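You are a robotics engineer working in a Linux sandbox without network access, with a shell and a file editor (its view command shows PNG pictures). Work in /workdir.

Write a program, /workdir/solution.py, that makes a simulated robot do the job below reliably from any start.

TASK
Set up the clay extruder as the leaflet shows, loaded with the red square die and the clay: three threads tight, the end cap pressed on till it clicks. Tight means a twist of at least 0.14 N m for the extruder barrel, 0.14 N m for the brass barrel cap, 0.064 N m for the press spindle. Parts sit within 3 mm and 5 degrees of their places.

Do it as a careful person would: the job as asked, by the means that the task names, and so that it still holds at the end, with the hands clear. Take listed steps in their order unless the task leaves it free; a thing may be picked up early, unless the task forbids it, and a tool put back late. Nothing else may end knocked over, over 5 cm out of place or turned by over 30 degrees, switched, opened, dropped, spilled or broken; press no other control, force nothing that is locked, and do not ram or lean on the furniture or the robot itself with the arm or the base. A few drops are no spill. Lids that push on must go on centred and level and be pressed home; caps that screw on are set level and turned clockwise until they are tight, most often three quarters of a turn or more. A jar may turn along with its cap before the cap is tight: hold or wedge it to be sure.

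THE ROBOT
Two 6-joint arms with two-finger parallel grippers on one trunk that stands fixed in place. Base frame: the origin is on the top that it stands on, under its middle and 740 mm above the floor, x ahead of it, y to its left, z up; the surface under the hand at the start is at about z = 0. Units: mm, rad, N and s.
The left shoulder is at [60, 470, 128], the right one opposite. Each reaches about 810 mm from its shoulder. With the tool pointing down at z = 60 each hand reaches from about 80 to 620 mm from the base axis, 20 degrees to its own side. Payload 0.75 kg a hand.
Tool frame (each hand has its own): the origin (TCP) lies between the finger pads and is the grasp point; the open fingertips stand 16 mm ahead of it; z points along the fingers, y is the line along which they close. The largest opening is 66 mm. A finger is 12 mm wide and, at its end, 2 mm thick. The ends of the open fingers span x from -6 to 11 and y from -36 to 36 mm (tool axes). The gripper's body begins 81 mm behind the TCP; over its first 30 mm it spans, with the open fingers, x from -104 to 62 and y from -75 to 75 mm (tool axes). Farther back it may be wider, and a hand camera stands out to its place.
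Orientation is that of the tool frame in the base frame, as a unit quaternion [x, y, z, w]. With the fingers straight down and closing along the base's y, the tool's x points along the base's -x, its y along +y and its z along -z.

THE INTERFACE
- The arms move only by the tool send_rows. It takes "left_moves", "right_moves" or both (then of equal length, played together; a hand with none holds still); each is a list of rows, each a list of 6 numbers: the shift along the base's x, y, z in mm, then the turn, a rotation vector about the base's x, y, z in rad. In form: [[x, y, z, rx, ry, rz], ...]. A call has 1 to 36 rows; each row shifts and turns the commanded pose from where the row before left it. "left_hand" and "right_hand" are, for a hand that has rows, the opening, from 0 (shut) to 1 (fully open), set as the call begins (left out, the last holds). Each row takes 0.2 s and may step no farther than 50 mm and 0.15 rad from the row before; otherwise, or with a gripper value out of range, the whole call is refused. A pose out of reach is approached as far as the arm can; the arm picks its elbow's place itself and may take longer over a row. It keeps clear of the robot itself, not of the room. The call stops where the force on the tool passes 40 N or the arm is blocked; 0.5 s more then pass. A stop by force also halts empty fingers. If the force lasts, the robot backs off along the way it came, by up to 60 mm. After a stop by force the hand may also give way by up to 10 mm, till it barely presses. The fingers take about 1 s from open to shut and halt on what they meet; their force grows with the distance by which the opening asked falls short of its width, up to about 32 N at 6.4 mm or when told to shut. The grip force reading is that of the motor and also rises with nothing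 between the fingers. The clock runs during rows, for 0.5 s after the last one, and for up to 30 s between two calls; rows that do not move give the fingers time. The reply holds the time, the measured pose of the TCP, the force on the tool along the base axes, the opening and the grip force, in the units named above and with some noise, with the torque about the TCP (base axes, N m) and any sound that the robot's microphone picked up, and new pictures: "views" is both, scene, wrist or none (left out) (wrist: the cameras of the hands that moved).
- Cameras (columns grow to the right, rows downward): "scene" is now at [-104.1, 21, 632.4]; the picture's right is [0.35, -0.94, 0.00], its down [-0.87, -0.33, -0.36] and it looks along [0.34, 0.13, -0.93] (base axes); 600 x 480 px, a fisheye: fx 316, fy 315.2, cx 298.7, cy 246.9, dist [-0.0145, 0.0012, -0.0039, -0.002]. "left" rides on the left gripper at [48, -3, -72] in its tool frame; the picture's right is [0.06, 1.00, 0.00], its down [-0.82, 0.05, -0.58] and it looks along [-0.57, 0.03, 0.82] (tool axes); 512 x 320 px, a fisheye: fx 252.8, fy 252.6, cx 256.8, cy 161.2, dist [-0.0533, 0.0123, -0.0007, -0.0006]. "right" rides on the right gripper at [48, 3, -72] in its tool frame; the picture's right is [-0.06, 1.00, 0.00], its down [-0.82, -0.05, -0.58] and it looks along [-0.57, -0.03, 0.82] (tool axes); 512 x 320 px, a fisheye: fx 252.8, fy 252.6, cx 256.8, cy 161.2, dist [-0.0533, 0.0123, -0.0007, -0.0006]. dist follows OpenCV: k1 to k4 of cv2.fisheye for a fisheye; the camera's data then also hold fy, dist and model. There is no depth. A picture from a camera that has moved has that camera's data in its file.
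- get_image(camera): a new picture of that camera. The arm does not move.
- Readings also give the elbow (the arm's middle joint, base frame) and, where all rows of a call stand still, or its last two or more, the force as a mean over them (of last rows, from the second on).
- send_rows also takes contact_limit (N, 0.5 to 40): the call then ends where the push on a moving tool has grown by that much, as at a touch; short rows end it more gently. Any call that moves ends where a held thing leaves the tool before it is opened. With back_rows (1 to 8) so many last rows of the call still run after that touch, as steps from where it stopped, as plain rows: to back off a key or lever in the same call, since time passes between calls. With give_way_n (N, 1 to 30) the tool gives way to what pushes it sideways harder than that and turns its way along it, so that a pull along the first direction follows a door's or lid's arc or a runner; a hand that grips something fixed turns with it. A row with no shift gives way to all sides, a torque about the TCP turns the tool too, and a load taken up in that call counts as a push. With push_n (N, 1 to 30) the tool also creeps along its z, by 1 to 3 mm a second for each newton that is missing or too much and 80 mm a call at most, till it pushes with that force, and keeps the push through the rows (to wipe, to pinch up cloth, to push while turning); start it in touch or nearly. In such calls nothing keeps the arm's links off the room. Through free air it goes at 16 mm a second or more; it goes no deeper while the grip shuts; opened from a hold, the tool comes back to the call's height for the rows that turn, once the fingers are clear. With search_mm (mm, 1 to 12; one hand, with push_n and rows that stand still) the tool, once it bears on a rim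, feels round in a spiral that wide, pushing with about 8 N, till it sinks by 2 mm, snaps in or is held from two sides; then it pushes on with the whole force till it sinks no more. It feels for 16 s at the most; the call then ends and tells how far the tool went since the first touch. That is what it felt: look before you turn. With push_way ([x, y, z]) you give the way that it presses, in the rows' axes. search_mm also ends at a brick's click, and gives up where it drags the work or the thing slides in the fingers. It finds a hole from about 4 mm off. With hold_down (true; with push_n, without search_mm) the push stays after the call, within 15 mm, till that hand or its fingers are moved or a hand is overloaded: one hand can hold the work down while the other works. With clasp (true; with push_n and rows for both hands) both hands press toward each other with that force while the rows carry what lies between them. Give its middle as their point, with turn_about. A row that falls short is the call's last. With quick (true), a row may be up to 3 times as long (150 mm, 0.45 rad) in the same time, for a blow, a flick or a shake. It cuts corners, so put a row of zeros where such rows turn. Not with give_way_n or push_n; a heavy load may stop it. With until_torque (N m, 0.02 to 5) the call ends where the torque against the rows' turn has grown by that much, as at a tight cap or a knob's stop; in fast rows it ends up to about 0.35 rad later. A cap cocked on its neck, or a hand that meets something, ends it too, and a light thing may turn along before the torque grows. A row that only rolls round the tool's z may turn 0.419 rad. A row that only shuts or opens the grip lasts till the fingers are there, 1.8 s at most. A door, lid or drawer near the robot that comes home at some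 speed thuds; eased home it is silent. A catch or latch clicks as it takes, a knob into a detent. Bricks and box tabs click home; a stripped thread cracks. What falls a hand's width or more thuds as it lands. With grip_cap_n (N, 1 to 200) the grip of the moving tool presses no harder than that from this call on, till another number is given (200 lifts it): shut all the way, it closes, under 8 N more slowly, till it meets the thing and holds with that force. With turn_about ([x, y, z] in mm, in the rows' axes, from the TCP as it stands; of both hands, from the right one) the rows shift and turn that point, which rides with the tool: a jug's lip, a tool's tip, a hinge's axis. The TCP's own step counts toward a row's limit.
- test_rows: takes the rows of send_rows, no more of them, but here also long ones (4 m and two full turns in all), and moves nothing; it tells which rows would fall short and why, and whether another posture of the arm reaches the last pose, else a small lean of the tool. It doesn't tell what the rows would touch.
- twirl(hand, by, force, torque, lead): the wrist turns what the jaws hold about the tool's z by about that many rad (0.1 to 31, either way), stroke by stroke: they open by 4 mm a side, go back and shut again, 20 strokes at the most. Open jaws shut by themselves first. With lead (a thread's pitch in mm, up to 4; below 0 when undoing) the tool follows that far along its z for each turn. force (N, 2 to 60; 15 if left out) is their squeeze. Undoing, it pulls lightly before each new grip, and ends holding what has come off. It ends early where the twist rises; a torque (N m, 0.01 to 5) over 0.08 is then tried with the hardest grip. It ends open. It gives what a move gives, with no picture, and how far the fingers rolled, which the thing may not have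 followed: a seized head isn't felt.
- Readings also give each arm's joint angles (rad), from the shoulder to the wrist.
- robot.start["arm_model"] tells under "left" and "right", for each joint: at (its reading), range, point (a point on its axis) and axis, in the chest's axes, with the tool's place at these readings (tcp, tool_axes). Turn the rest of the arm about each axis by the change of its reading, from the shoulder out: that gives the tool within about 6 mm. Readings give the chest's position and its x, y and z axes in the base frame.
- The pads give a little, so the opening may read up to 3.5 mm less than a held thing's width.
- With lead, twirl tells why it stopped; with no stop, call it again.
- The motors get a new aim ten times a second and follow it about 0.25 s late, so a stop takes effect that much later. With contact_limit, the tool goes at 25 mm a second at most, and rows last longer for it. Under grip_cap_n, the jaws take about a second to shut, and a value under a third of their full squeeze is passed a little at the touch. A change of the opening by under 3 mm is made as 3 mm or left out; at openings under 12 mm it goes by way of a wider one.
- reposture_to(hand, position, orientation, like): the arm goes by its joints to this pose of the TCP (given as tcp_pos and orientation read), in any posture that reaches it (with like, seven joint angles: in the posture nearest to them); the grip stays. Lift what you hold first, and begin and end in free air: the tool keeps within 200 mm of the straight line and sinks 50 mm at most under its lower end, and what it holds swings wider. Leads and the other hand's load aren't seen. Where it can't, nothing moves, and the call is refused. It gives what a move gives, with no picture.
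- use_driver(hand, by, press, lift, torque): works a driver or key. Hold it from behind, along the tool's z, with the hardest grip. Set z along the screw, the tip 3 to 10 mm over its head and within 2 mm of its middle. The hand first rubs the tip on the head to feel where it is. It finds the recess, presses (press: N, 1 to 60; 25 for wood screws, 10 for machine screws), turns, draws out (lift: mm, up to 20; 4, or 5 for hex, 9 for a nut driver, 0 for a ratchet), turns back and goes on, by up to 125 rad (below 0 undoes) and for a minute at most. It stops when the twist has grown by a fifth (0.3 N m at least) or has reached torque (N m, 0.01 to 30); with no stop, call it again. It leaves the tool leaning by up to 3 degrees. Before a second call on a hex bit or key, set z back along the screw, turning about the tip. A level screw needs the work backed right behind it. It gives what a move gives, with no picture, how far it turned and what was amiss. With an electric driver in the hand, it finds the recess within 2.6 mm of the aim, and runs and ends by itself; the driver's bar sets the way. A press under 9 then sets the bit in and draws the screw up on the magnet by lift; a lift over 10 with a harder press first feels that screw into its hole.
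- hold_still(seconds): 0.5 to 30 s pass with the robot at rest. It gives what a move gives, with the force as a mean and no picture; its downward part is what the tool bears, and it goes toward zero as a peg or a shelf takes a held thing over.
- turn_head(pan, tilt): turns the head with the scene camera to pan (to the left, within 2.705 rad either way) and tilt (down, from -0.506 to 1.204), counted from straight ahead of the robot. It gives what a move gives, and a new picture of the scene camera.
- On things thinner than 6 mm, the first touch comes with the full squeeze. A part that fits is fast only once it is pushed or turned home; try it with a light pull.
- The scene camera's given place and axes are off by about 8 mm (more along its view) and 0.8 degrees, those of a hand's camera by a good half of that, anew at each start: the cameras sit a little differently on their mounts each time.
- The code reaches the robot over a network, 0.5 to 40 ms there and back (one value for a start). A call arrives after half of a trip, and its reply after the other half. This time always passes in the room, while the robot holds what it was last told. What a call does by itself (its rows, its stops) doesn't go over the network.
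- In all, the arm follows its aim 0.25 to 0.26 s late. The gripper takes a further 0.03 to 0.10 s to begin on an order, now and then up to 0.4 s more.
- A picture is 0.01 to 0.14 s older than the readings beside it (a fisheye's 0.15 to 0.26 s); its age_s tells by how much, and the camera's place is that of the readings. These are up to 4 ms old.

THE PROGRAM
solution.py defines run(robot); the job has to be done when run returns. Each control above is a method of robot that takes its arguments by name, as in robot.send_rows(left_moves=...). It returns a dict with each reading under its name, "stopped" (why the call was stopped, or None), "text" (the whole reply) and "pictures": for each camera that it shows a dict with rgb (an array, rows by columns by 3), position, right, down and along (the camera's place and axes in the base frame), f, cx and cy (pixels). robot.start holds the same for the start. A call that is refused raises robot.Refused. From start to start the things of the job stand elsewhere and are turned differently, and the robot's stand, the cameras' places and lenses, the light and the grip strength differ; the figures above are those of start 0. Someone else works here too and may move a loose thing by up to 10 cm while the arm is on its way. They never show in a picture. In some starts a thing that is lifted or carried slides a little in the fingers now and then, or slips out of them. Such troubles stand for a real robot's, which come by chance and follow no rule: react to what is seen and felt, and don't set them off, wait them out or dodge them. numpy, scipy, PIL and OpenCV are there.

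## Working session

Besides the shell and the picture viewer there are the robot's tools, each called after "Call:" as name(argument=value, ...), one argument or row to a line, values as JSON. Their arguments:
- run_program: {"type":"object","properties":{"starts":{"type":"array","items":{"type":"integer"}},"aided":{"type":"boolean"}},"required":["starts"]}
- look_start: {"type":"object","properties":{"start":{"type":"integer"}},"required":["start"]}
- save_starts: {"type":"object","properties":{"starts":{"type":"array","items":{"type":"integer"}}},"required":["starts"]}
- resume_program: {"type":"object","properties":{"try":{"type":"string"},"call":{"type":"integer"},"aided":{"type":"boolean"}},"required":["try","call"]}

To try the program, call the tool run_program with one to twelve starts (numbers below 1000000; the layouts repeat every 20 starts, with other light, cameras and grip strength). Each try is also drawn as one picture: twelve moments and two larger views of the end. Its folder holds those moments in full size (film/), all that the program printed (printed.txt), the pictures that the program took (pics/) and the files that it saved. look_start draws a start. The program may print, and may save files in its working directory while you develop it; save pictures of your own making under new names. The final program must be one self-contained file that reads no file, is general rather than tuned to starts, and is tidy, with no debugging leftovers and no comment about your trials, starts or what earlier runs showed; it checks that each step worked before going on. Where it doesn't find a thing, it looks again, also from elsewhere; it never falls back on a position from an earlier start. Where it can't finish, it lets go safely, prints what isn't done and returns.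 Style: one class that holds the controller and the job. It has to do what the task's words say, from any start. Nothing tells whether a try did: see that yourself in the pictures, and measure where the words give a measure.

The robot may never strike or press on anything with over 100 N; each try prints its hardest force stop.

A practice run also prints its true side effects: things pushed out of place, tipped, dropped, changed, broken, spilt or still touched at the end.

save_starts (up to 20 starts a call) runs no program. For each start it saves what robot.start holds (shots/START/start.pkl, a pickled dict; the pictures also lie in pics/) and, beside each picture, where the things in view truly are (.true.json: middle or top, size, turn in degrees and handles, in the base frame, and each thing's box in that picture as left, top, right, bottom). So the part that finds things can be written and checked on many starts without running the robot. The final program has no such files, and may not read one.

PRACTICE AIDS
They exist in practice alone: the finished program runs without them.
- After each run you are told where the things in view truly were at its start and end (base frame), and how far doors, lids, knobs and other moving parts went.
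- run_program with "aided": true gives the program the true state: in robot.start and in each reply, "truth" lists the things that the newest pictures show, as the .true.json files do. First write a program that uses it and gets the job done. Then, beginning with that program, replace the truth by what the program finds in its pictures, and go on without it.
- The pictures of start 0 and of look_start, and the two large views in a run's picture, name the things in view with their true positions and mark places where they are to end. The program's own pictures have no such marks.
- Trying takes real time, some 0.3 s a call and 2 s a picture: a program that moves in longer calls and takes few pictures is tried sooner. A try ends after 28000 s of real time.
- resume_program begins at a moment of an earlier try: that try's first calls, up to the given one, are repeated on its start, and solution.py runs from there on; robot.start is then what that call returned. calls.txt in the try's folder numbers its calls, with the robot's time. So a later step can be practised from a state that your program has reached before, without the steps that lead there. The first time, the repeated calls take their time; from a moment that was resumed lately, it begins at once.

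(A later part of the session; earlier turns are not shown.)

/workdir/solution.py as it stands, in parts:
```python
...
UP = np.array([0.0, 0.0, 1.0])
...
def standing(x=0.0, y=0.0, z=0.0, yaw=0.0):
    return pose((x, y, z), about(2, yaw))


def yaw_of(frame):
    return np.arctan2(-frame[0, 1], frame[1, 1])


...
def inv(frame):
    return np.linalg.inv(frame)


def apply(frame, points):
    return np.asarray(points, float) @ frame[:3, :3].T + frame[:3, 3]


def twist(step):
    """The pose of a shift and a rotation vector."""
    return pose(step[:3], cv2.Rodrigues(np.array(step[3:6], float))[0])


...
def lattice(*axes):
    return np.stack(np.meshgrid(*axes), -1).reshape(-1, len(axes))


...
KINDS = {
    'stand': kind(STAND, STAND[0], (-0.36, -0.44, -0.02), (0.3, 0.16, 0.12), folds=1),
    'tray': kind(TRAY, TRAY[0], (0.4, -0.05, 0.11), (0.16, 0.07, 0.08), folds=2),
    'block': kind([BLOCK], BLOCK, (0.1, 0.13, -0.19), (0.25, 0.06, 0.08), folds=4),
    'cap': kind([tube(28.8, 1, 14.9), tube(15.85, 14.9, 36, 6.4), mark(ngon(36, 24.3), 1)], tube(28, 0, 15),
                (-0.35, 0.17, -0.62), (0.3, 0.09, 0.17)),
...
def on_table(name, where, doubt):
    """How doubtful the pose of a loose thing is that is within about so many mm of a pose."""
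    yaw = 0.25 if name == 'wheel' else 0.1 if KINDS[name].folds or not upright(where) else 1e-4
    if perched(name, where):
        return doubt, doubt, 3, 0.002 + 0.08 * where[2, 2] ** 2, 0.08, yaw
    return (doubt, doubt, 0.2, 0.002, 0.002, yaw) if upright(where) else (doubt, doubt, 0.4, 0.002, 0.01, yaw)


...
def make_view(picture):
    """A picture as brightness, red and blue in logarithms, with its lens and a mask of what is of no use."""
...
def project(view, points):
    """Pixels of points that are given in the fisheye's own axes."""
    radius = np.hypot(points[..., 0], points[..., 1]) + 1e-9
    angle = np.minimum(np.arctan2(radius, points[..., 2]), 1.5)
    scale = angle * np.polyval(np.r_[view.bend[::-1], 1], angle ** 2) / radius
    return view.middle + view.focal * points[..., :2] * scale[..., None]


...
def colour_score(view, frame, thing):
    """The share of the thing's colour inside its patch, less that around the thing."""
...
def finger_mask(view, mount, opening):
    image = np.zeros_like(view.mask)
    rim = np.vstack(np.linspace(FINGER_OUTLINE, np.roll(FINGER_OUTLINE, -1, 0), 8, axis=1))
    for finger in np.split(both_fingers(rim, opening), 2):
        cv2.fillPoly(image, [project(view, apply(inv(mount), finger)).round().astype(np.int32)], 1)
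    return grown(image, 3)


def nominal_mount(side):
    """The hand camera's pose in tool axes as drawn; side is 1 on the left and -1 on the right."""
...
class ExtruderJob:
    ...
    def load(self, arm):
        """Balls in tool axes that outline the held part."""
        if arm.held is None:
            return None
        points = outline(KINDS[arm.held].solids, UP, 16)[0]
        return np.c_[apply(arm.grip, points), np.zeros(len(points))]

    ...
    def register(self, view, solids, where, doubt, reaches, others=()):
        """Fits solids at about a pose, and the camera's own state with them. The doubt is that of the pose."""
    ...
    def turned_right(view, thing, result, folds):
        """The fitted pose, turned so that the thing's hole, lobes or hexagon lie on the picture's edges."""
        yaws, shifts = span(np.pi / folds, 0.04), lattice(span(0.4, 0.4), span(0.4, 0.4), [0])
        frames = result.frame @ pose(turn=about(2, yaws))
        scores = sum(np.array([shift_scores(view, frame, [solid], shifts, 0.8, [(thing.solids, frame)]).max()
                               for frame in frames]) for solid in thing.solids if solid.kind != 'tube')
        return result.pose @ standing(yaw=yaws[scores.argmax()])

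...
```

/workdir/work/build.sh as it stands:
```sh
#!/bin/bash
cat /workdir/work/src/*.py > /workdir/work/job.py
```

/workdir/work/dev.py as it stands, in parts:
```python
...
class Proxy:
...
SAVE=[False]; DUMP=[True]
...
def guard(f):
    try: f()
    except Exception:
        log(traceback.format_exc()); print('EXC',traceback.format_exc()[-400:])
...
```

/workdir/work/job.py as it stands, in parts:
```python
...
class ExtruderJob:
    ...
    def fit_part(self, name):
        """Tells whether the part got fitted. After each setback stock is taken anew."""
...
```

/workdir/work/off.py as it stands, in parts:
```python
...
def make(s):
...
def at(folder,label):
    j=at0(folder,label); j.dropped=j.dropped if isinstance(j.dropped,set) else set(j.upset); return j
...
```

```bash
cd /workdir/work && export OMP_NUM_THREADS=1 OPENBLAS_NUM_THREADS=1 && sed -n 805,842p ../solution.py && sed -n 292,345p ../solution.py && cat > t388.py <<'E'
from off import *
from PIL import Image
j=make(8); arm=j.arms[0]
out=[]
for n in ['209','232','254','262','326','333']:
    d=json.load(open(f'/workdir/runs/059_start388/pics/{n}_left.json')); d['rgb']=np.array(Image.open(f'/workdir/runs/059_start388/pics/{n}_left.png').convert('RGB'))
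    v=make_view(d)
    r=d['rgb'].astype(float); m=(r[...,0]>1.9*r[...,1]+10)&(r[...,0]>60); m[:,330:]=0; m[:,:180]=0; m[250:]=0
    ys,xs=np.nonzero(m); px=np.array([(xs.min()+xs.max())/2,(ys.min()+ys.max())/2])
    # place of the die by its blob
    g=np.c_[lattice(np.arange(40,200,1.),np.arange(280,420,1.)),np.full(160*140,15)]
    p=project(v,apply(inv(v.given),g)); at=g[norm(p-px,axis=1).argmin()]
    v.eye=Record(state=np.zeros(6),cov=np.diag([3,3,3,.02,.02,.02])**2); v.camera=lambda s,v=v: v.given@twist(s)
    res=[]
    for yaw in np.radians([-125,-110,-95,-80,-65,-50]):
        w=standing(at[0],at[1],0,yaw)
        r=j.register(v,KINDS['die'].solids,w,on_table('die',w,8),(4,3,2,2))
        t=j.turned_right(v,KINDS['die'],r,4)
        r2=j.register(v,KINDS['die'].solids,t,on_table('die',w,8),(3,2,2))
        res.append((round(r.found,2),round(r2.found,2),round(np.degrees(yaw_of(r2.pose))%90)))
    print(n,at,res)
E
python3 t388.py
```

```text
class ExtruderJob:
    """Controller and job. A step that goes wrong raises RuntimeError and is tried afresh."""

    def __init__(self, robot):
        self.robot = robot
        self.reply = robot.start
        self.setbacks = (RuntimeError, ValueError, LookupError, robot.Refused)
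        self.arms = [self.new_arm('left', 1), self.new_arm('right', -1)]
        self.head = Record(state=np.zeros(6), cov=np.diag([5, 5, 9, 0.01, 0.01, 0.01]) ** 2)
        self.stand = None
        self.leaflet = None
        self.places = {}
        self.first_places = {}
        self.overviews = []
        self.fitted = {}
        self.wound = {}
        self.fastened = set()
        self.moved = set()
        self.upset = set()
        self.refuted = []
        self.spindle_in_block = True
        self.dropped = set()
        self.informed = False

    def new_arm(self, name, side):
        """An arm's state holds its joints' offsets, its shoulder's shift and a small local error of the tool."""
        shoulder = np.add(self.reply['chest position'], self.reply['arm_model'][name]['point'][1])
        doubt = np.r_[0.025, 0.02, 0.02, 0.05, 0.05, 0.05, 12, 12, 1, LOCAL_ERROR]
        arm = Record(name=name, side=side, shoulder=shoulder, mount=nominal_mount(side), calibrated=False,
                     state=np.zeros(15), cov=np.diag(doubt ** 2), way=np.zeros(6), bias=np.zeros(6),
                     home=pose((300, 400 * side, 240), pointing(-0.3 * side, 0)),
                     anchored=False, held=None, grip=None, width=None, lean=None, shunned=[])
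        arm.seen_from = self.posture(arm)
        arm.command = self.aim(arm, arm.seen_from)
        return arm

    # -------- where the arm is

}


def fall_of(leans, *holds):
    """How a part may lie once it has fallen, and how it is turned back.

    leans gives for each angle (degrees) by which it may lie tipped the angle at which the hand lets it go again.
    holds are heights on its axis where it can be gripped, each with its width there; it is turned by the first.
    """
    return Record(leans={np.radians(tip): np.radians(lean) for tip, lean in leans.items()}, holds=holds)


FALLS = {
    'die': fall_of({90: 40}, (9, 36)),
    'barrel': fall_of({93.3: 17, 180: 105}, (52, 46.3), (26, 46.3), (76, 46.3)),
    'clay': fall_of({90: 14}, (33, 35), (14, 35)),
    'piston': fall_of({120: 46, 90: 30}, (6, 36.2)),
    'cap': fall_of({121: 48, 180: 125}, (8, 57.6), (26, 31.7)),
    'spindle': fall_of({84: 0, 0: 0}, (58, 21.4), (32, 10)),
    'wheel': fall_of({90: 45}, (7, 53.5)),
    'end cap': fall_of({90: 33, 180: 115}, (7.5, 20)),
}
GLEAM, GLEAM_SPREAD = (0.1, -0.08, 0.16), (1.0, 0.07, 0.055)


def tipped(name, tip):
    """A part's pose when it is tipped so far and touches the table, with its middle over the origin."""
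    turned = pose(turn=about(1, tip)) @ standing(z=-KINDS[name].height / 2)
    return raised(turned, -apply(turned, outline(KINDS[name].solids, UP, 2)[0])[:, 2].min()) if tip else pose()


def lying_tip(name, where):
    """Of the angles by which a part may be tipped on the table, the one that is nearest to a pose."""
    return 0.0 if upright(where) else min(FALLS[name].leans, key=lambda tip: abs(tip - tip_of(where)) + (tip == 0))


def perched(name, where):
    """Tells whether a thing in this pose would need more than the table to rest on."""
    tip = lying_tip(name, where)
    return abs(tip - tip_of(where)) > 0.06 or where[2, 3] > tipped(name, tip)[2, 3] + 3


def settled(name, where):
    """The pose into which a part rocks when it is let go on the table at a lean."""
    tips = [tip for tip in FALLS[name].leans if tip < tip_of(where) + 0.1] if name in FALLS else []
    after = standing(yaw=yaw_of(where)) @ tipped(name, max(tips, default=0))
    pivot = min(outline(KINDS[name].solids, UP, 2)[0], key=lambda point: where[2, :3] @ point)
    return pose((apply(where, pivot) - apply(after, pivot)) * (1, 1, 0)) @ after


def variants(name, upset):
    """The kinds of thing that a part may be on the table. Steel that has fallen mirrors the table but for a gleam."""
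    if name != 'spindle':
        yield KINDS[name]
209 [120. 353.  15.] [(np.float64(0.62), np.float64(0.61), 57), (np.float64(0.58), np.float64(0.62), 58), (np.float64(0.62), np.float64(0.6), 58), (np.float64(0.66), np.float64(0.61), 58), (np.float64(0.6), np.float64(0.61), 58), (np.float64(0.59), np.float64(0.61), 58)]
232 [121. 354.  15.] [(np.float64(0.61), np.float64(0.58), 56), (np.float64(0.63), np.float64(0.59), 56), (np.float64(0.62), np.float64(0.58), 57), (np.float64(0.61), np.float64(0.61), 55), (np.float64(0.65), np.float64(0.58), 55), (np.float64(0.64), np.float64(0.57), 56)]
254 [118. 353.  15.] [(np.float64(0.66), np.float64(0.67), 60), (np.float64(0.69), np.float64(0.69), 57), (np.float64(0.67), np.float64(0.67), 60), (np.float64(0.67), np.float64(0.67), 59), (np.float64(0.66), np.float64(0.66), 60), (np.float64(0.67), np.float64(0.64), 58)]
262 [119. 352.  15.] [(np.float64(0.56), np.float64(0.52), 56), (np.float64(0.52), np.float64(0.56), 57), (np.float64(0.52), np.float64(0.55), 57), (np.float64(0.51), np.float64(0.54), 56), (np.float64(0.51), np.float64(0.54), 57), (np.float64(0.51), np.float64(0.56), 56)]
326 [119. 355.  15.] [(np.float64(0.59), np.float64(0.64), 58), (np.float64(0.67), np.float64(0.64), 57), (np.float64(0.64), np.float64(0.65), 57), (np.float64(0.6), np.float64(0.64), 58), (np.float64(0.61), np.float64(0.66), 58), (np.float64(0.69), np.float64(0.63), 57)]
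333 [119. 354.  15.] [(np.float64(0.6), np.float64(0.54), 57), (np.float64(0.57), np.float64(0.6), 57), (np.float64(0.55), np.float64(0.55), 57), (np.float64(0.54), np.float64(0.58), 58), (np.float64(0.53), np.float64(0.59), 58), (np.float64(0.54), np.float64(0.56), 57)]
```

```bash
cd /workdir/work && export OMP_NUM_THREADS=1 OPENBLAS_NUM_THREADS=1 && grep -n "TABLE_POINTS =" ../solution.py && grep -n "'die': kind\|'die':" ../solution.py | head -4 && grep -n "self.measure(" ../solution.py && cat > t388.py <<'E'
from off import *
from PIL import Image
j=make(8); arm=j.arms[0]
for n in ['209','232','254','262','326','333']:
    d=json.load(open(f'/workdir/runs/059_start388/pics/{n}_left.json')); d['rgb']=np.array(Image.open(f'/workdir/runs/059_start388/pics/{n}_left.png').convert('RGB'))
    v=make_view(d)
    r=d['rgb'].astype(float); m=(r[...,0]>1.9*r[...,1]+10)&(r[...,0]>60); m[:,330:]=0; m[:,:180]=0; m[250:]=0
    ys,xs=np.nonzero(m); px=np.array([(xs.min()+xs.max())/2,(ys.min()+ys.max())/2])
    g=np.c_[lattice(np.arange(40,200,1.),np.arange(280,420,1.)),np.full(160*140,15)]
    p=project(v,apply(inv(v.given),g)); at=g[norm(p-px,axis=1).argmin()]
    v.eye=Record(state=np.zeros(6),cov=np.diag([3,3,3,.02,.02,.02])**2); v.camera=lambda s,v=v: v.given@twist(s)
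    v.mask|=finger_mask(v,nominal_mount(1),66 if n not in('262','333') else 52)
    res=[]
    for dx in (0,15,30,45,60,-40):
        w=standing(at[0]+dx,at[1]-dx*.5,0,np.radians(-125))
        r=j.register(v,KINDS['die'].solids,w,on_table('die',w,8),(4,3,2,2))
        t=j.turned_right(v,KINDS['die'],r,4)
        r2=j.register(v,KINDS['die'].solids,t,on_table('die',w,8),(3,2,2))
        res.append('%.2f/%.2f c%.2f off%.0f'%(r.found,r2.found,colour_score(v,r2.frame,KINDS['die']),norm(project(v,apply(r2.frame,15*UP))-px)))
    print(n,' | '.join(res))
E
python3 t388.py
```

```text
410:TABLE_POINTS = lattice(np.arange(40, 480, 8), np.arange(-440, 440, 8), [0])
284:    'die': kind(bevelled(18, 18, 1) + [mark(ngon(4, 9.2), 18)], DIE, (-0.17, 0.65, 0.04), (0.27, 0.16, 0.07), folds=4),
305:    'die': fall_of({90: 40}, (9, 36)),
368:    return 0.5, 0.5, {'die': 3, 'wheel': 6}.get(name, 0.7), 0.015, 0.015, 0.1 if KINDS[name].folds else 1e-4
389:    'die': step_of(9, 36, 32, [68], 61, 60),
1576:        if not self.measure(view, subject, doubt):
1585:        if not self.measure(view, name, IN_BLOCK) and found < 0.45:
1718:            self.measure(self.check_grip(arm), 'block', on_table('block', self.places['block'], 4))
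1883:            if self.sight_stand(view) and self.measure(view, 'spindle', on_extruder('spindle')):
1899:            if self.measure(view, name, on_extruder(name)) and self.mounted(name) and self.shows_colour(view, name):
209 0.62/0.61 c0.67 off0 | 0.63/0.61 c0.68 off1 | 0.45/0.59 c0.67 off0 | 0.23/0.20 c0.00 off95 | 0.21/0.36 c-0.01 off93 | 0.48/0.53 c-0.10 off53
232 0.61/0.58 c0.72 off1 | 0.62/0.58 c0.73 off1 | 0.39/0.63 c0.73 off1 | 0.22/0.20 c-0.00 off85 | 0.24/0.21 c-0.00 off85 | 0.28/0.30 c-0.00 off84
254 0.66/0.67 c0.66 off0 | 0.65/0.66 c0.66 off0 | 0.29/0.69 c0.66 off0 | 0.32/0.61 c-0.02 off93 | 0.30/0.62 c-0.02 off93 | 0.23/0.23 c-0.10 off54
262 0.56/0.52 c0.78 off1 | 0.52/0.53 c0.76 off2 | 0.35/0.49 c0.77 off1 | 0.36/0.39 c0.01 off137 | 0.36/0.37 c0.01 off137 | 0.37/0.36 c0.00 off104
326 0.59/0.64 c0.78 off1 | 0.55/0.65 c0.79 off1 | 0.55/0.66 c0.78 off1 | 0.27/0.62 c-0.02 off101 | 0.29/0.61 c-0.02 off101 | 0.32/0.33 c-0.00 off88
333 0.60/0.54 c0.70 off1 | 0.60/0.58 c0.70 off1 | 0.39/0.53 c0.70 off0 | 0.31/0.42 c-0.01 off131 | 0.29/0.38 c-0.01 off131 | 0.46/0.47 c-0.09 off77
```

```bash
cd /workdir/work && cat devsol.sh && grep -n "^class \|    def " dev.py | head -60 && sed -n 1,75p dev.py
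```

```text
#!/bin/bash
cd /workdir/work; ./build.sh; cat > /workdir/solution.py <<'E'
import sys; sys.path.insert(0,'/workdir/work')
from dev import *
def run(robot):
    guard(Dev(Proxy(robot)).run)
E
11:class P:
13:class Proxy:
14:    def __init__(s,r): s.r=r; s.start=r.start; s.Refused=r.Refused; s.truth={}; s.when={}; s.pic=None
15:    def __getattr__(s,k):
17:        def g(**kw):
55:class Dev(ExtruderJob):
56:    def tr(s,name):
58:    def ft(s,arm):
61:    def follow(s,arm,path,*a,**k):
68:    def mark(s,label):
71:    def restore(s,folder,label):
73:    def foot(s,arm): return s.held_at(arm)[:3,3]
74:    def trace(s,arm,name,turned,felt,excess):
76:    def trace2(s,arm,name,off):
79:    def trace3(s,arm,yaws):
82:    def setback(s,e):
84:    def advance(s,name):
86:    def take(s,name,to_fit):
89:    def check_grip(s,arm):
95:    def lower(s,arm,goal,rims):
98:    def screw(s,arm,yaw):
100:    def survey(s):
104:    def identify(s,name):
108:    def run(s):
110:    def txt(s): return ' | '.join(l for l in s.reply['text'].split('\n') if not any(l.startswith(k) for k in ('left_','right_','t:','chest','head','truth')))[:500]
115:class Drop(Dev):
118:    def glide(s,arm,path,ease=1):
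125:    def recover(s,name,drop=True):
139:    def examine2(s,name):
145:    def drops(s,names):
152:class DropJob(Dev):
154:    def glide(s,arm,path,ease=1):
161:    def go(s,names):
163:class Perch(Drop):
165:    def toss(s,name):
179:    def run1(s,name):
197:    def go(s,names,first=()):
210:class BlockDrop(Drop):
212:    def go(s,count):
240:class WheelOff(Dev):
243:    def let_go(s,arm,where):
import sys,os,pickle,time,traceback,json
sys.path.insert(0,'/workdir/work')
import numpy as np, cv2
import job
from job import *
np.set_printoptions(precision=1,suppress=True,linewidth=220)
TN={'tray':'catch tray','block':'spindle block','cap':'brass barrel cap','wheel':'hand wheel','barrel':'extruder barrel','clay':'terracotta clay roll','die':'square die','spindle':'press spindle'}
LOG=open('log.txt','a')
def log(*a):
    print(f'[{P.n}]',*a,file=LOG,flush=True)
class P:
    n=0
class Proxy:
    def __init__(s,r): s.r=r; s.start=r.start; s.Refused=r.Refused; s.truth={}; s.when={}; s.pic=None
    def __getattr__(s,k):
        f=getattr(s.r,k)
        def g(**kw):
            rep=f(**kw); P.n+=1
            for t in rep.get('truth') or []: s.truth[t['name']]=t; s.when[t['name']]=P.n
            for c in (rep.get('pictures') or {}).values(): s.pic=c
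            if rep.get('stopped'): log('STOP',k,rep['stopped'])
            for line in rep['text'].split('\n'):
                if 'sound' in line.lower() or 'hear' in line.lower(): log('SOUND',line,rep.get('heard'))
            return rep
        return g
def overlay(view,items,name,scale=2):
    im=cv2.resize((255*(view.rgb[:,:,::-1]/255.)**.75).astype(np.uint8),None,fx=scale,fy=scale,interpolation=cv2.INTER_CUBIC)
    for frame,solids in items:
        try: px=edges_of(view,frame,solids,1.2)[1]
        except Exception: continue
        for u,v in (px+.5)*scale:
            if 0<=u<im.shape[1] and 0<=v<im.shape[0]: im[int(v),int(u)]=(255,0,255)
    cv2.imwrite(name,im,[cv2.IMWRITE_JPEG_QUALITY,92,cv2.IMWRITE_JPEG_SAMPLING_FACTOR,cv2.IMWRITE_JPEG_SAMPLING_FACTOR_444])
_mv=job.make_view
def mv(p):
    v=_mv(p); v.rgb=p['rgb']; v.n=P.n; v.k=0; return v
job.make_view=mv
_fit=job.fit
SAVE=[False]; DUMP=[True]
def fit2(view,solids,place,mean,cov,reaches,blockers=()):
    r=_fit(view,solids,place,mean,cov,reaches,blockers)
    if view.rgb.shape[1]==512:
        view.k+=1; who=sys._getframe(1).f_code.co_name
        if who=='register': who=sys._getframe(2).f_code.co_name
        if who=='recognise' and r.found<.5: return r
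        d=untwist(inv(place(mean))@place(r.state))
        log(f' fit {view.n}_{view.k} {who} found {r.found:.2f} merit {r.merit:.2f} moved',d[:3],np.degrees(d[3:]))
        if DUMP[0]:
            nm=[k for k,t in KINDS.items() if t.solids is solids]; nm=nm[0] if nm else who
            cam=view.camera(view.eye.state) if hasattr(view,'eye') else None
            pickle.dump(dict(name=nm,who=who,rgb=view.rgb,mask=np.packbits(view.mask),focal=view.focal,middle=view.middle,bend=view.bend,frame=place(r.state),prior=place(mean),found=r.found,cam=cam,blockers=blockers,solids=solids),open(f'f{view.n:04d}_{view.k}.pkl','wb'))
        if SAVE[0]: overlay(view,[(place(r.state),solids)],f'o{view.n:04d}_{view.k}.jpg')
    return r
job.fit=fit2
class Dev(ExtruderJob):
    def tr(s,name):
        t=s.robot.truth.get(TN.get(name,name)); return t and (t['centre'],t['yaw'],t['tilt'],t['foot_top_z'])
    def ft(s,arm):
        r=s.reply; n=arm.name
        return f"F{np.array(r.get(n+'_mean force',r[n+'_ft_force']))} T{np.round(r[n+'_wrist_torque'],2).tolist()} open {r[n+'_opening']} grip {r[n+'_finger_force']}"
    def follow(s,arm,path,*a,**k):
        q0=s.posture(arm); out=super().follow(arm,path,*a,**k)
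        if len(path):
            q=s.posture(arm); e=s.tool(arm)[:3,3]-s.tool(arm,path[-1])[:3,3]
            f=sys._getframe(1); f=f.f_back if f.f_code.co_name=='glide' else f
            log('  go',arm.name[0],f.f_code.co_name,len(path),'at',s.tool(arm)[:3,3],'err',e,'dq',(1000*(q-path[-1])).round().astype(int))
        return out
    def mark(s,label):
        d={k:v for k,v in s.__dict__.items() if k not in('robot','reply','overviews','setbacks')}
        pickle.dump((P.n,d),open(f'ck_{label}.pkl','wb')); log('CHECKPOINT',label)
    def restore(s,folder,label):
        P.n,d=pickle.load(open(f'/workdir/runs/{folder}/ck_{label}.pkl','rb')); s.__dict__.update(d)
    def foot(s,arm): return s.held_at(arm)[:3,3]
    def trace(s,arm,name,turned,felt,excess):
        log('  tw',name,round(turned/TURN,3),felt[-1],round(excess[-1],2),s.foot(arm),s.opening(arm))
```

```bash
cd /workdir/work && ./build.sh && cat > /workdir/solution.py <<'E'
import sys; sys.path.insert(0,'/workdir/work')
from dev import *
import dev
dev.SAVE[0]=True
class Short(Dev):
    def run(s):
        for n in ('tray','die'): s.fit_part(n)
def run(robot):
    guard(Short(Proxy(robot)).run)
E
```

```text
(no output)
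```

Call:
run_program(
  starts=[388,368],
  aided=true,
)

```text
start 388: the program ran to its end; ended at 227 s after 136 calls; force stops 0; side effects: none; picture: runs/060_start388/film.png
truly, at the start (base frame, mm): catch tray middle [271.0, 225.0, 9.0], turned -16.0 degrees; square die middle [112.0, 350.0, 9.0], turned -125.0 degrees; terracotta clay roll middle [34.0, 114.0, 25.0], turned -25.0 degrees; piston middle [107.0, 203.0, 16.0], turned -167.0 degrees; hand wheel middle [117.0, -265.0, 7.0], turned 73.0 degrees; extruder barrel middle [308.0, 449.0, 44.0], turned -176.0 degrees; brass barrel cap middle [347.0, -136.0, 18.0], turned 127.0 degrees; press spindle middle [231.0, -104.0, 51.0], turned -90.0 degrees; end cap middle [51.0, -104.0, 8.0], turned -13.0 degrees; spindle block middle [231.0, -104.0, 16.0], turned -90.0 degrees; leaflet middle [526.0, 95.0, 133.0], turned -86.0 degrees; round die middle [150.0, 280.0, 9.0], turned -90.0 degrees
truly, at the end (base frame, mm): catch tray middle [220.0, 81.0, 17.0], turned 90.0 degrees; square die middle [250.0, 79.0, 69.0], turned -91.0 degrees; terracotta clay roll middle [34.0, 114.0, 25.0], turned -25.0 degrees; piston middle [107.0, 203.0, 16.0], turned -167.0 degrees; hand wheel middle [117.0, -265.0, 7.0], turned 73.0 degrees; extruder barrel middle [308.0, 449.0, 44.0], turned -176.0 degrees; brass barrel cap middle [347.0, -136.0, 18.0], turned 127.0 degrees; press spindle middle [231.0, -104.0, 51.0], turned -90.0 degrees; end cap middle [51.0, -104.0, 8.0], turned -13.0 degrees; round die middle [150.0, 280.0, 9.0], turned -90.0 degrees; spindle block middle [231.0, -104.0, 16.0], turned -90.0 degrees; leaflet middle [526.0, 95.0, 133.0], turned -86.0 degrees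; triangle die middle [150.0, 420.0, 9.0], turned -90.0 degrees

start 368: the program ran to its end; ended at 3148 s after 1182 calls; force stops 0; side effects: none; picture: runs/060_start368/film.png
truly, at the start (base frame, mm): catch tray middle [271.0, 225.0, 9.0], turned -16.0 degrees; square die middle [112.0, 350.0, 9.0], turned -125.0 degrees; terracotta clay roll middle [34.0, 114.0, 25.0], turned -25.0 degrees; piston middle [107.0, 203.0, 16.0], turned -167.0 degrees; hand wheel middle [117.0, -265.0, 7.0], turned 73.0 degrees; extruder barrel middle [308.0, 449.0, 44.0], turned -176.0 degrees; brass barrel cap middle [347.0, -136.0, 18.0], turned 127.0 degrees; press spindle middle [231.0, -104.0, 51.0], turned -90.0 degrees; end cap middle [51.0, -104.0, 8.0], turned -13.0 degrees; leaflet middle [526.0, 95.0, 133.0], turned -86.0 degrees; spindle block middle [231.0, -104.0, 16.0], turned -90.0 degrees; round die middle [150.0, 280.0, 9.0], turned -90.0 degrees; triangle die middle [150.0, 420.0, 9.0], turned -90.0 degrees
truly, at the end (base frame, mm): catch tray middle [220.0, 81.0, 17.0], turned 90.0 degrees; terracotta clay roll middle [34.0, 114.0, 25.0], turned -25.0 degrees; piston middle [107.0, 203.0, 16.0], turned -167.0 degrees; hand wheel middle [117.0, -265.0, 7.0], turned 73.0 degrees; extruder barrel middle [308.0, 449.0, 44.0], turned -176.0 degrees; brass barrel cap middle [347.0, -136.0, 18.0], turned 127.0 degrees; press spindle middle [231.0, -104.0, 51.0], turned -90.0 degrees; end cap middle [51.0, -104.0, 8.0], turned -13.0 degrees; spindle block middle [231.0, -104.0, 16.0], turned -90.0 degrees; triangle die middle [150.0, 420.0, 9.0], turned -90.0 degrees; round die middle [150.0, 280.0, 9.0], turned -90.0 degrees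; leaflet middle [526.0, 95.0, 133.0], turned -86.0 degrees; celadon glaze jar middle [610.0, 580.0, 43.0], turned -110.0 degrees
```

```bash
cd /workdir && cp work/final_v5.py solution.py; for s in 388 368; do echo == $s; awk '/CHECKPOINT.*die|ADVANCE.*die/{p=1} p' runs/060_start$s/log.txt | grep -v "  go " | cut -c1-170 | head -70; done
```

```text
== 388
[101] ADVANCE die t 180.2
[107]  fit 107_1 sight_stand found 0.67 merit 0.54 moved [ 0.2 -0.3  0.9] [-0.1  0.   0. ]
[107]  fit 107_2 measure found 0.51 merit 0.38 moved [-2.3 -1.3  0.4] [ 0.1  0.  -0.4]
[107]  fit 107_3 measure found 0.54 merit 0.41 moved [-0.1  0.   0.2] [0.  0.  0.9]
[111]  fit 111_1 sight_stand found 0.00 merit 0.00 moved [ 0.  0. -0.] [-0.  0. -0.]
[111]  fit 111_2 measure found 0.52 merit 0.39 moved [ 0.5 -0.9  0.2] [-0.  -0.  -0.4]
[111]  fit 111_3 measure found 0.53 merit 0.40 moved [ 0.1 -0.1  0.1] [-0. -0. -0.]
[115] TOOK die left fit at [110.3 357.5  -0. ] tilt 0.26 yaw -35 F[ 0.5 -0.8  3.8] T[-0.06, 0.06, -0.01] open 33.9 grip 27.6 ([112.0, 350.0, 9.0], -125.0, 0, [0.0, 18.0])
[117]  fit 117_1 guess found 0.61 merit 0.46 moved [ 0.1  0.  -0.3] [ 0.  -0.  -0.1]
[117]  fit 117_2 guess found 0.60 merit 0.48 moved [ 0.2 -0.  -0.3] [-0.5 -0.7 -0.5]
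[117]  GRIP die est-true [-2.2  7.1  0.4] lean 0.5 true 0 at [-139.6  270.9   23.4]
[119]  fit 119_1 guess found 0.70 merit 0.49 moved [-0.1  0.2  0.3] [-0.  -0.1  0. ]
[119]  fit 119_2 guess found 0.73 merit 0.52 moved [0.2 0.  0.1] [-0.5 -1.   0.1]
[119]  GRIP die est-true [-0.7  8.2  1.6] lean 0.1 true 0 at [ -0.    0.5 102.6]
[119]  fit 119_3 sight_stand found 0.78 merit 0.57 moved [-0.9  0.8  0.8] [0.  0.  0.1]
[121]  fit 121_1 guess found 0.68 merit 0.52 moved [-0.2  0.2  1.3] [ 0.  -0.1  0.1]
[121]  fit 121_2 guess found 0.71 merit 0.56 moved [ 0.2 -0.2  1.1] [-1.1 -1.4  0.5]
[121]  GRIP die est-true [0.7 7.2 1. ] lean 0.1 true 0 at [ 0.4 -0.5 77. ]
[121]  fit 121_3 sight_stand found 0.81 merit 0.59 moved [-0.2  0.2  0.1] [0. 0. 0.]
[123]  fit 123_1 guess found 0.61 merit 0.48 moved [-0.3  0.1  1.3] [-0.1 -0.  -0.1]
[123]  fit 123_2 guess found 0.71 merit 0.52 moved [-1.2  1.1  3. ] [ 2.3  2.2 -0. ]
[123] SLID die [-0.8  0.8  1.5] [ 2.3  2.2 -0. ] ([250.0, 80.0, 82.0], -91.0, 0, [72.0, 91.0])
[123]  GRIP die est-true [-0.6  8.1  2. ] lean 3.4 true 0 at [-1.3  0.7 75. ]
[123]  fit 123_3 sight_stand found 0.83 merit 0.62 moved [-0.   0.1  0.1] [ 0. -0. -0.]
[130]  fit 130_1 guess found 0.57 merit 0.42 moved [-0.4  0.1  0.9] [-0. -0. -0.]
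[130]  fit 130_2 guess found 0.57 merit 0.46 moved [ 0.8 -0.9 -0.3] [-3.2 -3.1 -0.4]
[130] SLID die [ 0.8 -0.9 -0.4] [-3.2 -3.1 -0.4] ([250.0, 79.0, 69.0], -90.0, 1, [60.0, 78.0])
[130]  GRIP die est-true [0.8 7.6 2.4] lean 4.3 true 1 at [ 0.9 -1.6 62.4]
[130] LOWER die True 4 [ 0.9 -1.6 62.4] lean 4 F[-0.7  1.2 10.9] T[0.26, 0.19, 0.04] open 33.9 grip 27.6 ([250.0, 79.0, 69.0], -90.0, 1, [60.0, 78.0])
[136]  fit 136_1 sight_stand found 0.77 merit 0.57 moved [-0.2  0.5 -0.3] [0.1 0.  0. ]
[136]  fit 136_2 find_lean found 0.53 merit 0.43 moved [-0.2  0.2  3. ] [-0.6 -0.4 -0.1]
[136]  fit 136_3 find_lean found 0.41 merit 0.34 moved [ 0.1 -0.  -1.2] [-0.4 -0.2 -0.9]
[136]  fit 136_4 find_lean found 0.51 merit 0.36 moved [-0.2  0.1 -1.2] [-0.7 -0.1  0.7]
[136]  fit 136_5 find_lean found 0.44 merit 0.34 moved [-0.3 -0.3 -1.3] [ 0.5 -0.7 -2.4]
[136]  fit 136_6 find_lean found 0.38 merit 0.29 moved [-0.1 -0.1 -1.2] [ 0.2 -0.2 -0.6]
[136]  fit 136_7 find_lean found 0.34 merit 0.27 moved [-0.2 -0.1 -1.2] [-0.  -0.2  0.4]
[136]  fit 136_8 find_lean found 0.38 merit 0.29 moved [-0.2 -0.1 -1. ] [ 0.4  0.3 -1.5]
[136]  fit 136_9 find_lean found 0.49 merit 0.32 moved [-0.7 -1.4  3.6] [ 0.4 -1.1  2.6]
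[136]  fit 136_10 find_lean found 0.54 merit 0.36 moved [ 0.3 -1.   3.9] [ 0.4 -0.3  1.3]
[136]  fit 136_11 find_lean found 0.51 merit 0.35 moved [0.6 0.3 0.1] [-0.3  0.8 -1.7]
[136]  fit 136_12 find_lean found 0.42 merit 0.30 moved [ 0.6  0.4 -0.6] [-1.2  0.6 -3.6]
[136]  fit 136_13 find_lean found 0.40 merit 0.32 moved [ 0.1  0.  -1.2] [0.1 0.2 0.3]
[136]  fit 136_14 find_lean found 0.41 merit 0.33 moved [-0.  -0.  -1.2] [-0.4 -0.4 -1.7]
[136] LEANS die merit [0.51, 0.34, 0.36, 0.34, 0.29, 0.27, 0.29, 0.32, 0.36, 0.35, 0.3, 0.32, 0.33] found [0.53, 0.41, 0.51, 0.44, 0.38, 0.34, 0.38, 0.49, 0.54, 0.51, 0.4
[136]  fit 136_15 measure found 0.53 merit 0.43 moved [-0.2  0.2  3. ] [-0.6 -0.4 -0.1]
[136]  fit 136_16 measure found 0.55 merit 0.45 moved [-0.1  0.2  0.4] [-0.3 -0.2  0.2]
[136] INSPECT die [-0.2  0.3  3.2] [-0.9 -0.5 -0.4] truth ([250.0, 79.0, 69.0], -91.0, 0, [60.0, 78.0]) stand [250.3  87.7]
== 368
[81] ADVANCE die t 154.8
[87]  fit 87_1 sight_stand found 0.00 merit 0.00 moved [0. 0. 0.] [-0. -0.  0.]
[87]  fit 87_2 measure found 0.42 merit 0.34 moved [-2.4 -3.1  0.8] [0.  0.  0.2]
[87]  fit 87_3 measure found 0.45 merit 0.37 moved [-0.1 -0.2  0.7] [0.  0.  1.1]
[87] SETBACK  the die is not where it was < advance advance pick take take examine
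[98] SURVEY missing ['triangle die']
[98] UPSET die (array([116.3, 363. ,   9. ]), 0, 0) truth ([112.0, 350.0, 9.0], -125.0, 0, [0.0, 18.0])
[98] CHECKPOINT 98
[98] ADVANCE die t 178.6
[100]  fit 100_1 sight_stand found 0.79 merit 0.57 moved [-2.1 -0.7 -1.6] [ 0.1  0.2 -0.2]
[100]  fit 100_2 recognise found 0.63 merit 0.44 moved [-0.5 -6.4 -0. ] [-0.  -0.   0.5]
[100]  fit 100_3 recognise found 0.72 merit 0.56 moved [-0.1 -6.5 -4.2] [-1.8 -5.3  0.2]
[100]  fit 100_4 recognise found 0.69 merit 0.58 moved [ 0.4 -0.2 -1.3] [ 0.  -0.6  0. ]
[100]  fit 100_5 recognise found 0.70 merit 0.58 moved [ 0.2 -0.1 -0.5] [-0.1 -0.2 -0. ]
[100]  fit 100_7 recognise found 0.53 merit 0.33 moved [ 1.7 -0.7 -3.4] [-0.7  0.7  0.2]
[100]  fit 100_8 recognise found 0.57 merit 0.35 moved [ 2.1 -0.4 -2.8] [-0.4 -1.3 -0.1]
[100]  fit 100_30 recognise found 0.50 merit 0.33 moved [ 0.5 -0.1 -0.3] [-0.3  1.   0. ]
[100]  fit 100_31 recognise found 0.51 merit 0.33 moved [ 0.2  0.1 -0.2] [-0.1  0.8 -0. ]
[100]  fit 100_36 recognise found 0.53 merit 0.32 moved [ 0.2 -0.4  3.8] [-6.4 10.4 -0.8]
[100]  fit 100_37 recognise found 0.59 merit 0.38 moved [ 1.4 -0.3  1.2] [-5.3  1.5 -1.6]
[100]  fit 100_42 recognise found 0.54 merit 0.38 moved [ 3.7 -0.6  2.5] [-5.5  2.2 -0.9]
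[100]  fit 100_43 recognise found 0.63 merit 0.44 moved [ 2.7 -0.5  2. ] [-5.2  0.6 -1. ]
[100]  fit 100_45 recognise found 0.50 merit 0.30 moved [ 3.4 -6.8 -0.1] [-4.6  6.2 -0. ]
[100]  fit 100_46 recognise found 0.54 merit 0.39 moved [ 3.1 -0.8  1.9] [-3.7  2.1 -0.4]
[100]  fit 100_47 recognise found 0.61 merit 0.42 moved [1.8 0.  1.2] [0.6 0.4 0.1]
[100]  fit 100_49 recognise found 0.54 merit 0.33 moved [ 3.2 -6.3 -2.3] [ 0.1  5.8 -0.1]
[100]  fit 100_50 recognise found 0.61 merit 0.39 moved [ 3.1 -0.6  1.7] [-3.   1.9 -0.3]
[100]  fit 100_51 recognise found 0.61 merit 0.40 moved [ 2.1 -0.2  1.3] [ 0.   0.5 -0. ]
[100]  fit 100_53 recognise found 0.58 merit 0.39 moved [ 3.8 -4.3 -3.9] [ 5.8  9.  -0.1]
[100]  fit 100_54 recognise found 0.61 merit 0.43 moved [ 2.6 -0.2  1.3] [1.3 0.7 0.2]
[100]  fit 100_55 recognise found 0.61 merit 0.45 moved [ 1.5 -0.1  0.9] [ 1.  -0.1  0.1]
[100]  fit 100_58 recognise found 0.56 merit 0.38 moved [2.1 0.1 0.9] [6.2 2.1 1.2]
[100]  fit 100_59 recognise found 0.61 merit 0.41 moved [1.6 0.3 0.9] [ 5.9 -1.4  1.3]
[100]  fit 100_65 recognise found 0.50 merit 0.31 moved [ 1.   0.2 -0.2] [7.  7.2 0.8]
[100]  fit 100_77 recognise found 0.50 merit 0.33 moved [ 0.5 -0.1 -0.3] [-0.3  1.   0. ]
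[100]  fit 100_78 recognise found 0.51 merit 0.33 moved [ 0.2  0.1 -0.2] [-0.1  0.8 -0. ]
[100]  fit 100_81 recognise found 0.50 merit 0.39 moved [-2.9 -1.4 -0. ] [-0.  0. -0.]
[100]  fit 100_126 recognise found 0.50 merit 0.39 moved [-2.9 -1.4 -0. ] [-0.  0. -0.]
[100] EXAM die [115.8 356.7   9. ] 0 0 truth ([112.0, 350.0, 9.0], -125.0, 0, [0.0, 18.0])
[107]  fit 107_1 sight_stand found 0.64 merit 0.56 moved [ 0.8 -0.3  1.4] [-0.2 -0.1  0.1]
[107]  fit 107_2 measure found 0.46 merit 0.37 moved [0.1 1.9 0.5] [ 0.1  0.  -0.7]
[107]  fit 107_3 measure found 0.51 merit 0.42 moved [-0.1  0.1  0.4] [ 0.   0.1 -0.2]
[120]  fit 120_1 sight_stand found 0.00 merit 0.00 moved [0. 0. 0.] [-0. -0. -0.]
[120]  fit 120_2 measure found 0.06 merit 0.08 moved [1.2 3.7 0. ] [ 0. -0. -0.]
[120] SETBACK  the die is not where it was < advance advance pick take take examine
[131] SURVEY missing ['die', 'triangle die']
[131] UPSET die None truth ([53.0, 425.0, 9.0], -112.0, 0, [0.0, 18.0])
[133]  fit 133_1 sight_stand found 0.82 merit 0.60 moved [ 0.8 -1.1  2.2] [-0.3 -0.1  0. ]
[133]  fit 133_2 seek found 0.83 merit 0.53 moved [-3.   0.1  0.4] [0.  0.1 0. ]
[133]  fit 133_3 seek found 0.13 merit 0.07 moved [3.9 9.2 0.2] [ 0.  -0.  -0.1]
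[133]  fit 133_4 seek found 0.21 merit 0.16 moved [-8.2 -5.4 -0. ] [-0.   0.1  0.1]
[135]  fit 135_1 sight_stand found 0.89 merit 0.62 moved [-1.1  0.4  0.2] [ 0.   0.1 -0.1]
[138]  fit 138_1 sight_stand found 0.79 merit 0.63 moved [-0.5  0.6 -0. ] [0.1 0.1 0. ]
[141]  fit 141_1 sight_stand found 0.85 merit 0.62 moved [-0.4 -0.2  0.2] [-0.  -0.  -0.1]
[143]  fit 143_1 sight_stand found 0.85 merit 0.66 moved [-0.3  0.8 -0.9] [ 0.2  0.1 -0.1]
[145]  fit 145_1 sight_stand found 0.82 merit 0.71 moved [1.8 1.6 0.2] [ 0.2 -0.2  0.2]
[148]  fit 148_1 sight_stand found 0.65 merit 0.54 moved [-0.8  0.5  1.5] [0.2 0.1 0.1]
[150]  fit 150_1 sight_stand found 0.76 merit 0.62 moved [0.1 0.8 1.2] [ 0.2  0.  -0. ]
[152]  fit 152_1 sight_stand found 0.95 merit 0.59 moved [0.8 0.1 0.3] [ 0.  -0.  -0.1]
[155]  fit 155_1 sight_stand found 0.78 merit 0.48 moved [-1.1 -0.5  0.6] [-0.1  0.1 -0.1]
[157]  fit 157_1 sight_stand found 0.77 merit 0.57 moved [-2.1 -0.8 -0.1] [-0.1  0.2 -0.2]
[159]  fit 159_1 sight_stand found 0.84 merit 0.56 moved [-0.8 -0.5 -0.4] [ 0.1  0.  -0.1]
[162]  fit 162_1 sight_stand found 0.98 merit 0.58 moved [0.1 0.4 1.1] [ 0.1  0.  -0. ]
[164]  fit 164_1 sight_stand found 0.00 merit 0.00 moved [-0.  0. -0.] [ 0. -0.  0.]
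[164] CHECKPOINT 164
[164] ADVANCE die t 308.8
[167]  fit 167_1 sight_stand found 0.75 merit 0.60 moved [-0.5  0.8 -0.3] [ 0.2  0.  -0. ]
[167]  fit 167_2 find_lean found 0.50 merit 0.35 moved [-0.2  0.4 -8.8] [-0.3 -0.  -0.1]
[167]  fit 167_3 find_lean found 0.42 merit 0.29 moved [-0.2 -1.1 -5.4] [0.2 0.5 1.6]
[167]  fit 167_4 find_lean found 0.47 merit 0.30 moved [ 0.6 -0.9 -5.5] [ 0.3 -0.1 -0.7]
```

```bash
cd /workdir && cmp solution.py runs/059_start408/solution.py && cmp solution.py runs/058_start360/solution.py && echo "solution.py = tested version" && python3 -c "import solution" && grep "SETBACK" runs/060_start368/log.txt | sed 's/^\[[0-9]*\] //' | cut -c1-70 | sort | uniq -c; grep "UPSET die\|STOP\|SOUND" runs/060_start368/log.txt | cut -c1-140 | head -6; sed -n '/^\[107\]/,/^\[120\] SETBACK/p' runs/060_start368/log.txt | grep "  go " | cut -c1-110; ls runs/060_start368/pics | grep png | sed -n 38,56p | tr '\n' ' '
```

```text
solution.py = tested version
     18 SETBACK  the die is not seen on the extruder < advance advance inspect
      2 SETBACK  the die is not where it was < advance advance pick take take 
[98] UPSET die (array([116.3, 363. ,   9. ]), 0, 0) truth ([112.0, 350.0, 9.0], -125.0, 0, [0.0, 18.0])
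[131] UPSET die None truth ([53.0, 425.0, 9.0], -112.0, 0, [0.0, 18.0])
[190] UPSET die None truth ([53.0, 425.0, 9.0], -112.0, 0, [0.0, 18.0])
[249] UPSET die None truth ([53.0, 425.0, 9.0], -112.0, 0, [0.0, 18.0])
[308] UPSET die None truth ([53.0, 425.0, 9.0], -112.0, 0, [0.0, 18.0])
[367] UPSET die None truth ([53.0, 425.0, 9.0], -112.0, 0, [0.0, 18.0])
[119]   go l travel 7 at [119.8 353.8  46.9] err [ 1.7 -0.1  3.1] dq [ 8  8  7  3 13  5]
1015_scene.png 1016_scene.png 1018_left.png 1020_left.png 1023_right.png 1026_left.png 1028_left.png 1030_left.png 1033_right.png 1035_right.png 1037_right.png 1040_left.png 1042_left.png 1044_left.png 1047_right.png 1049_right.png 1052_left.png 1054_left.png 1057_left.png 
```

View /workdir/runs/060_start368/film.png

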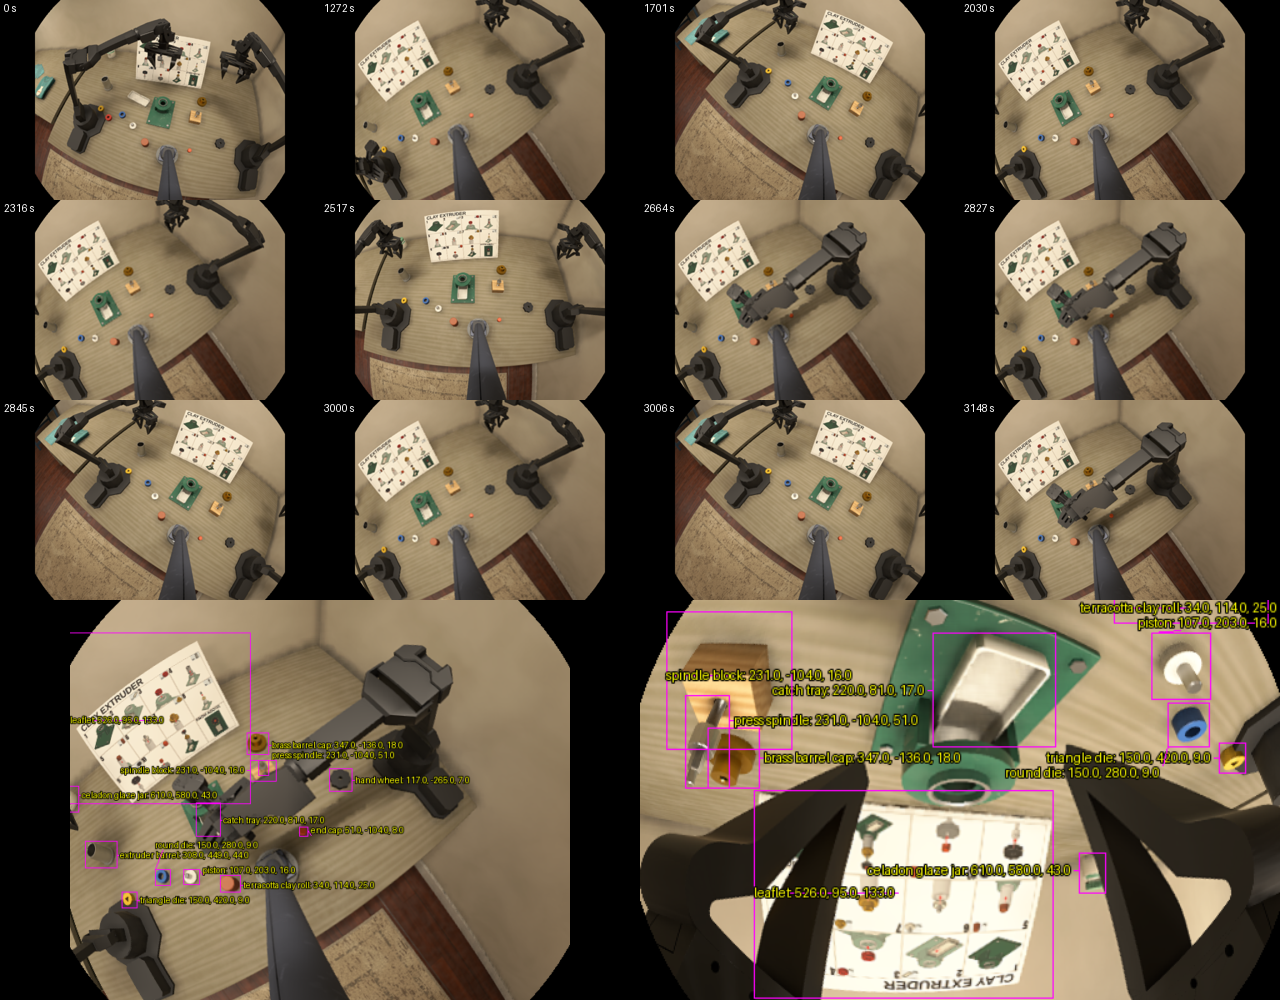

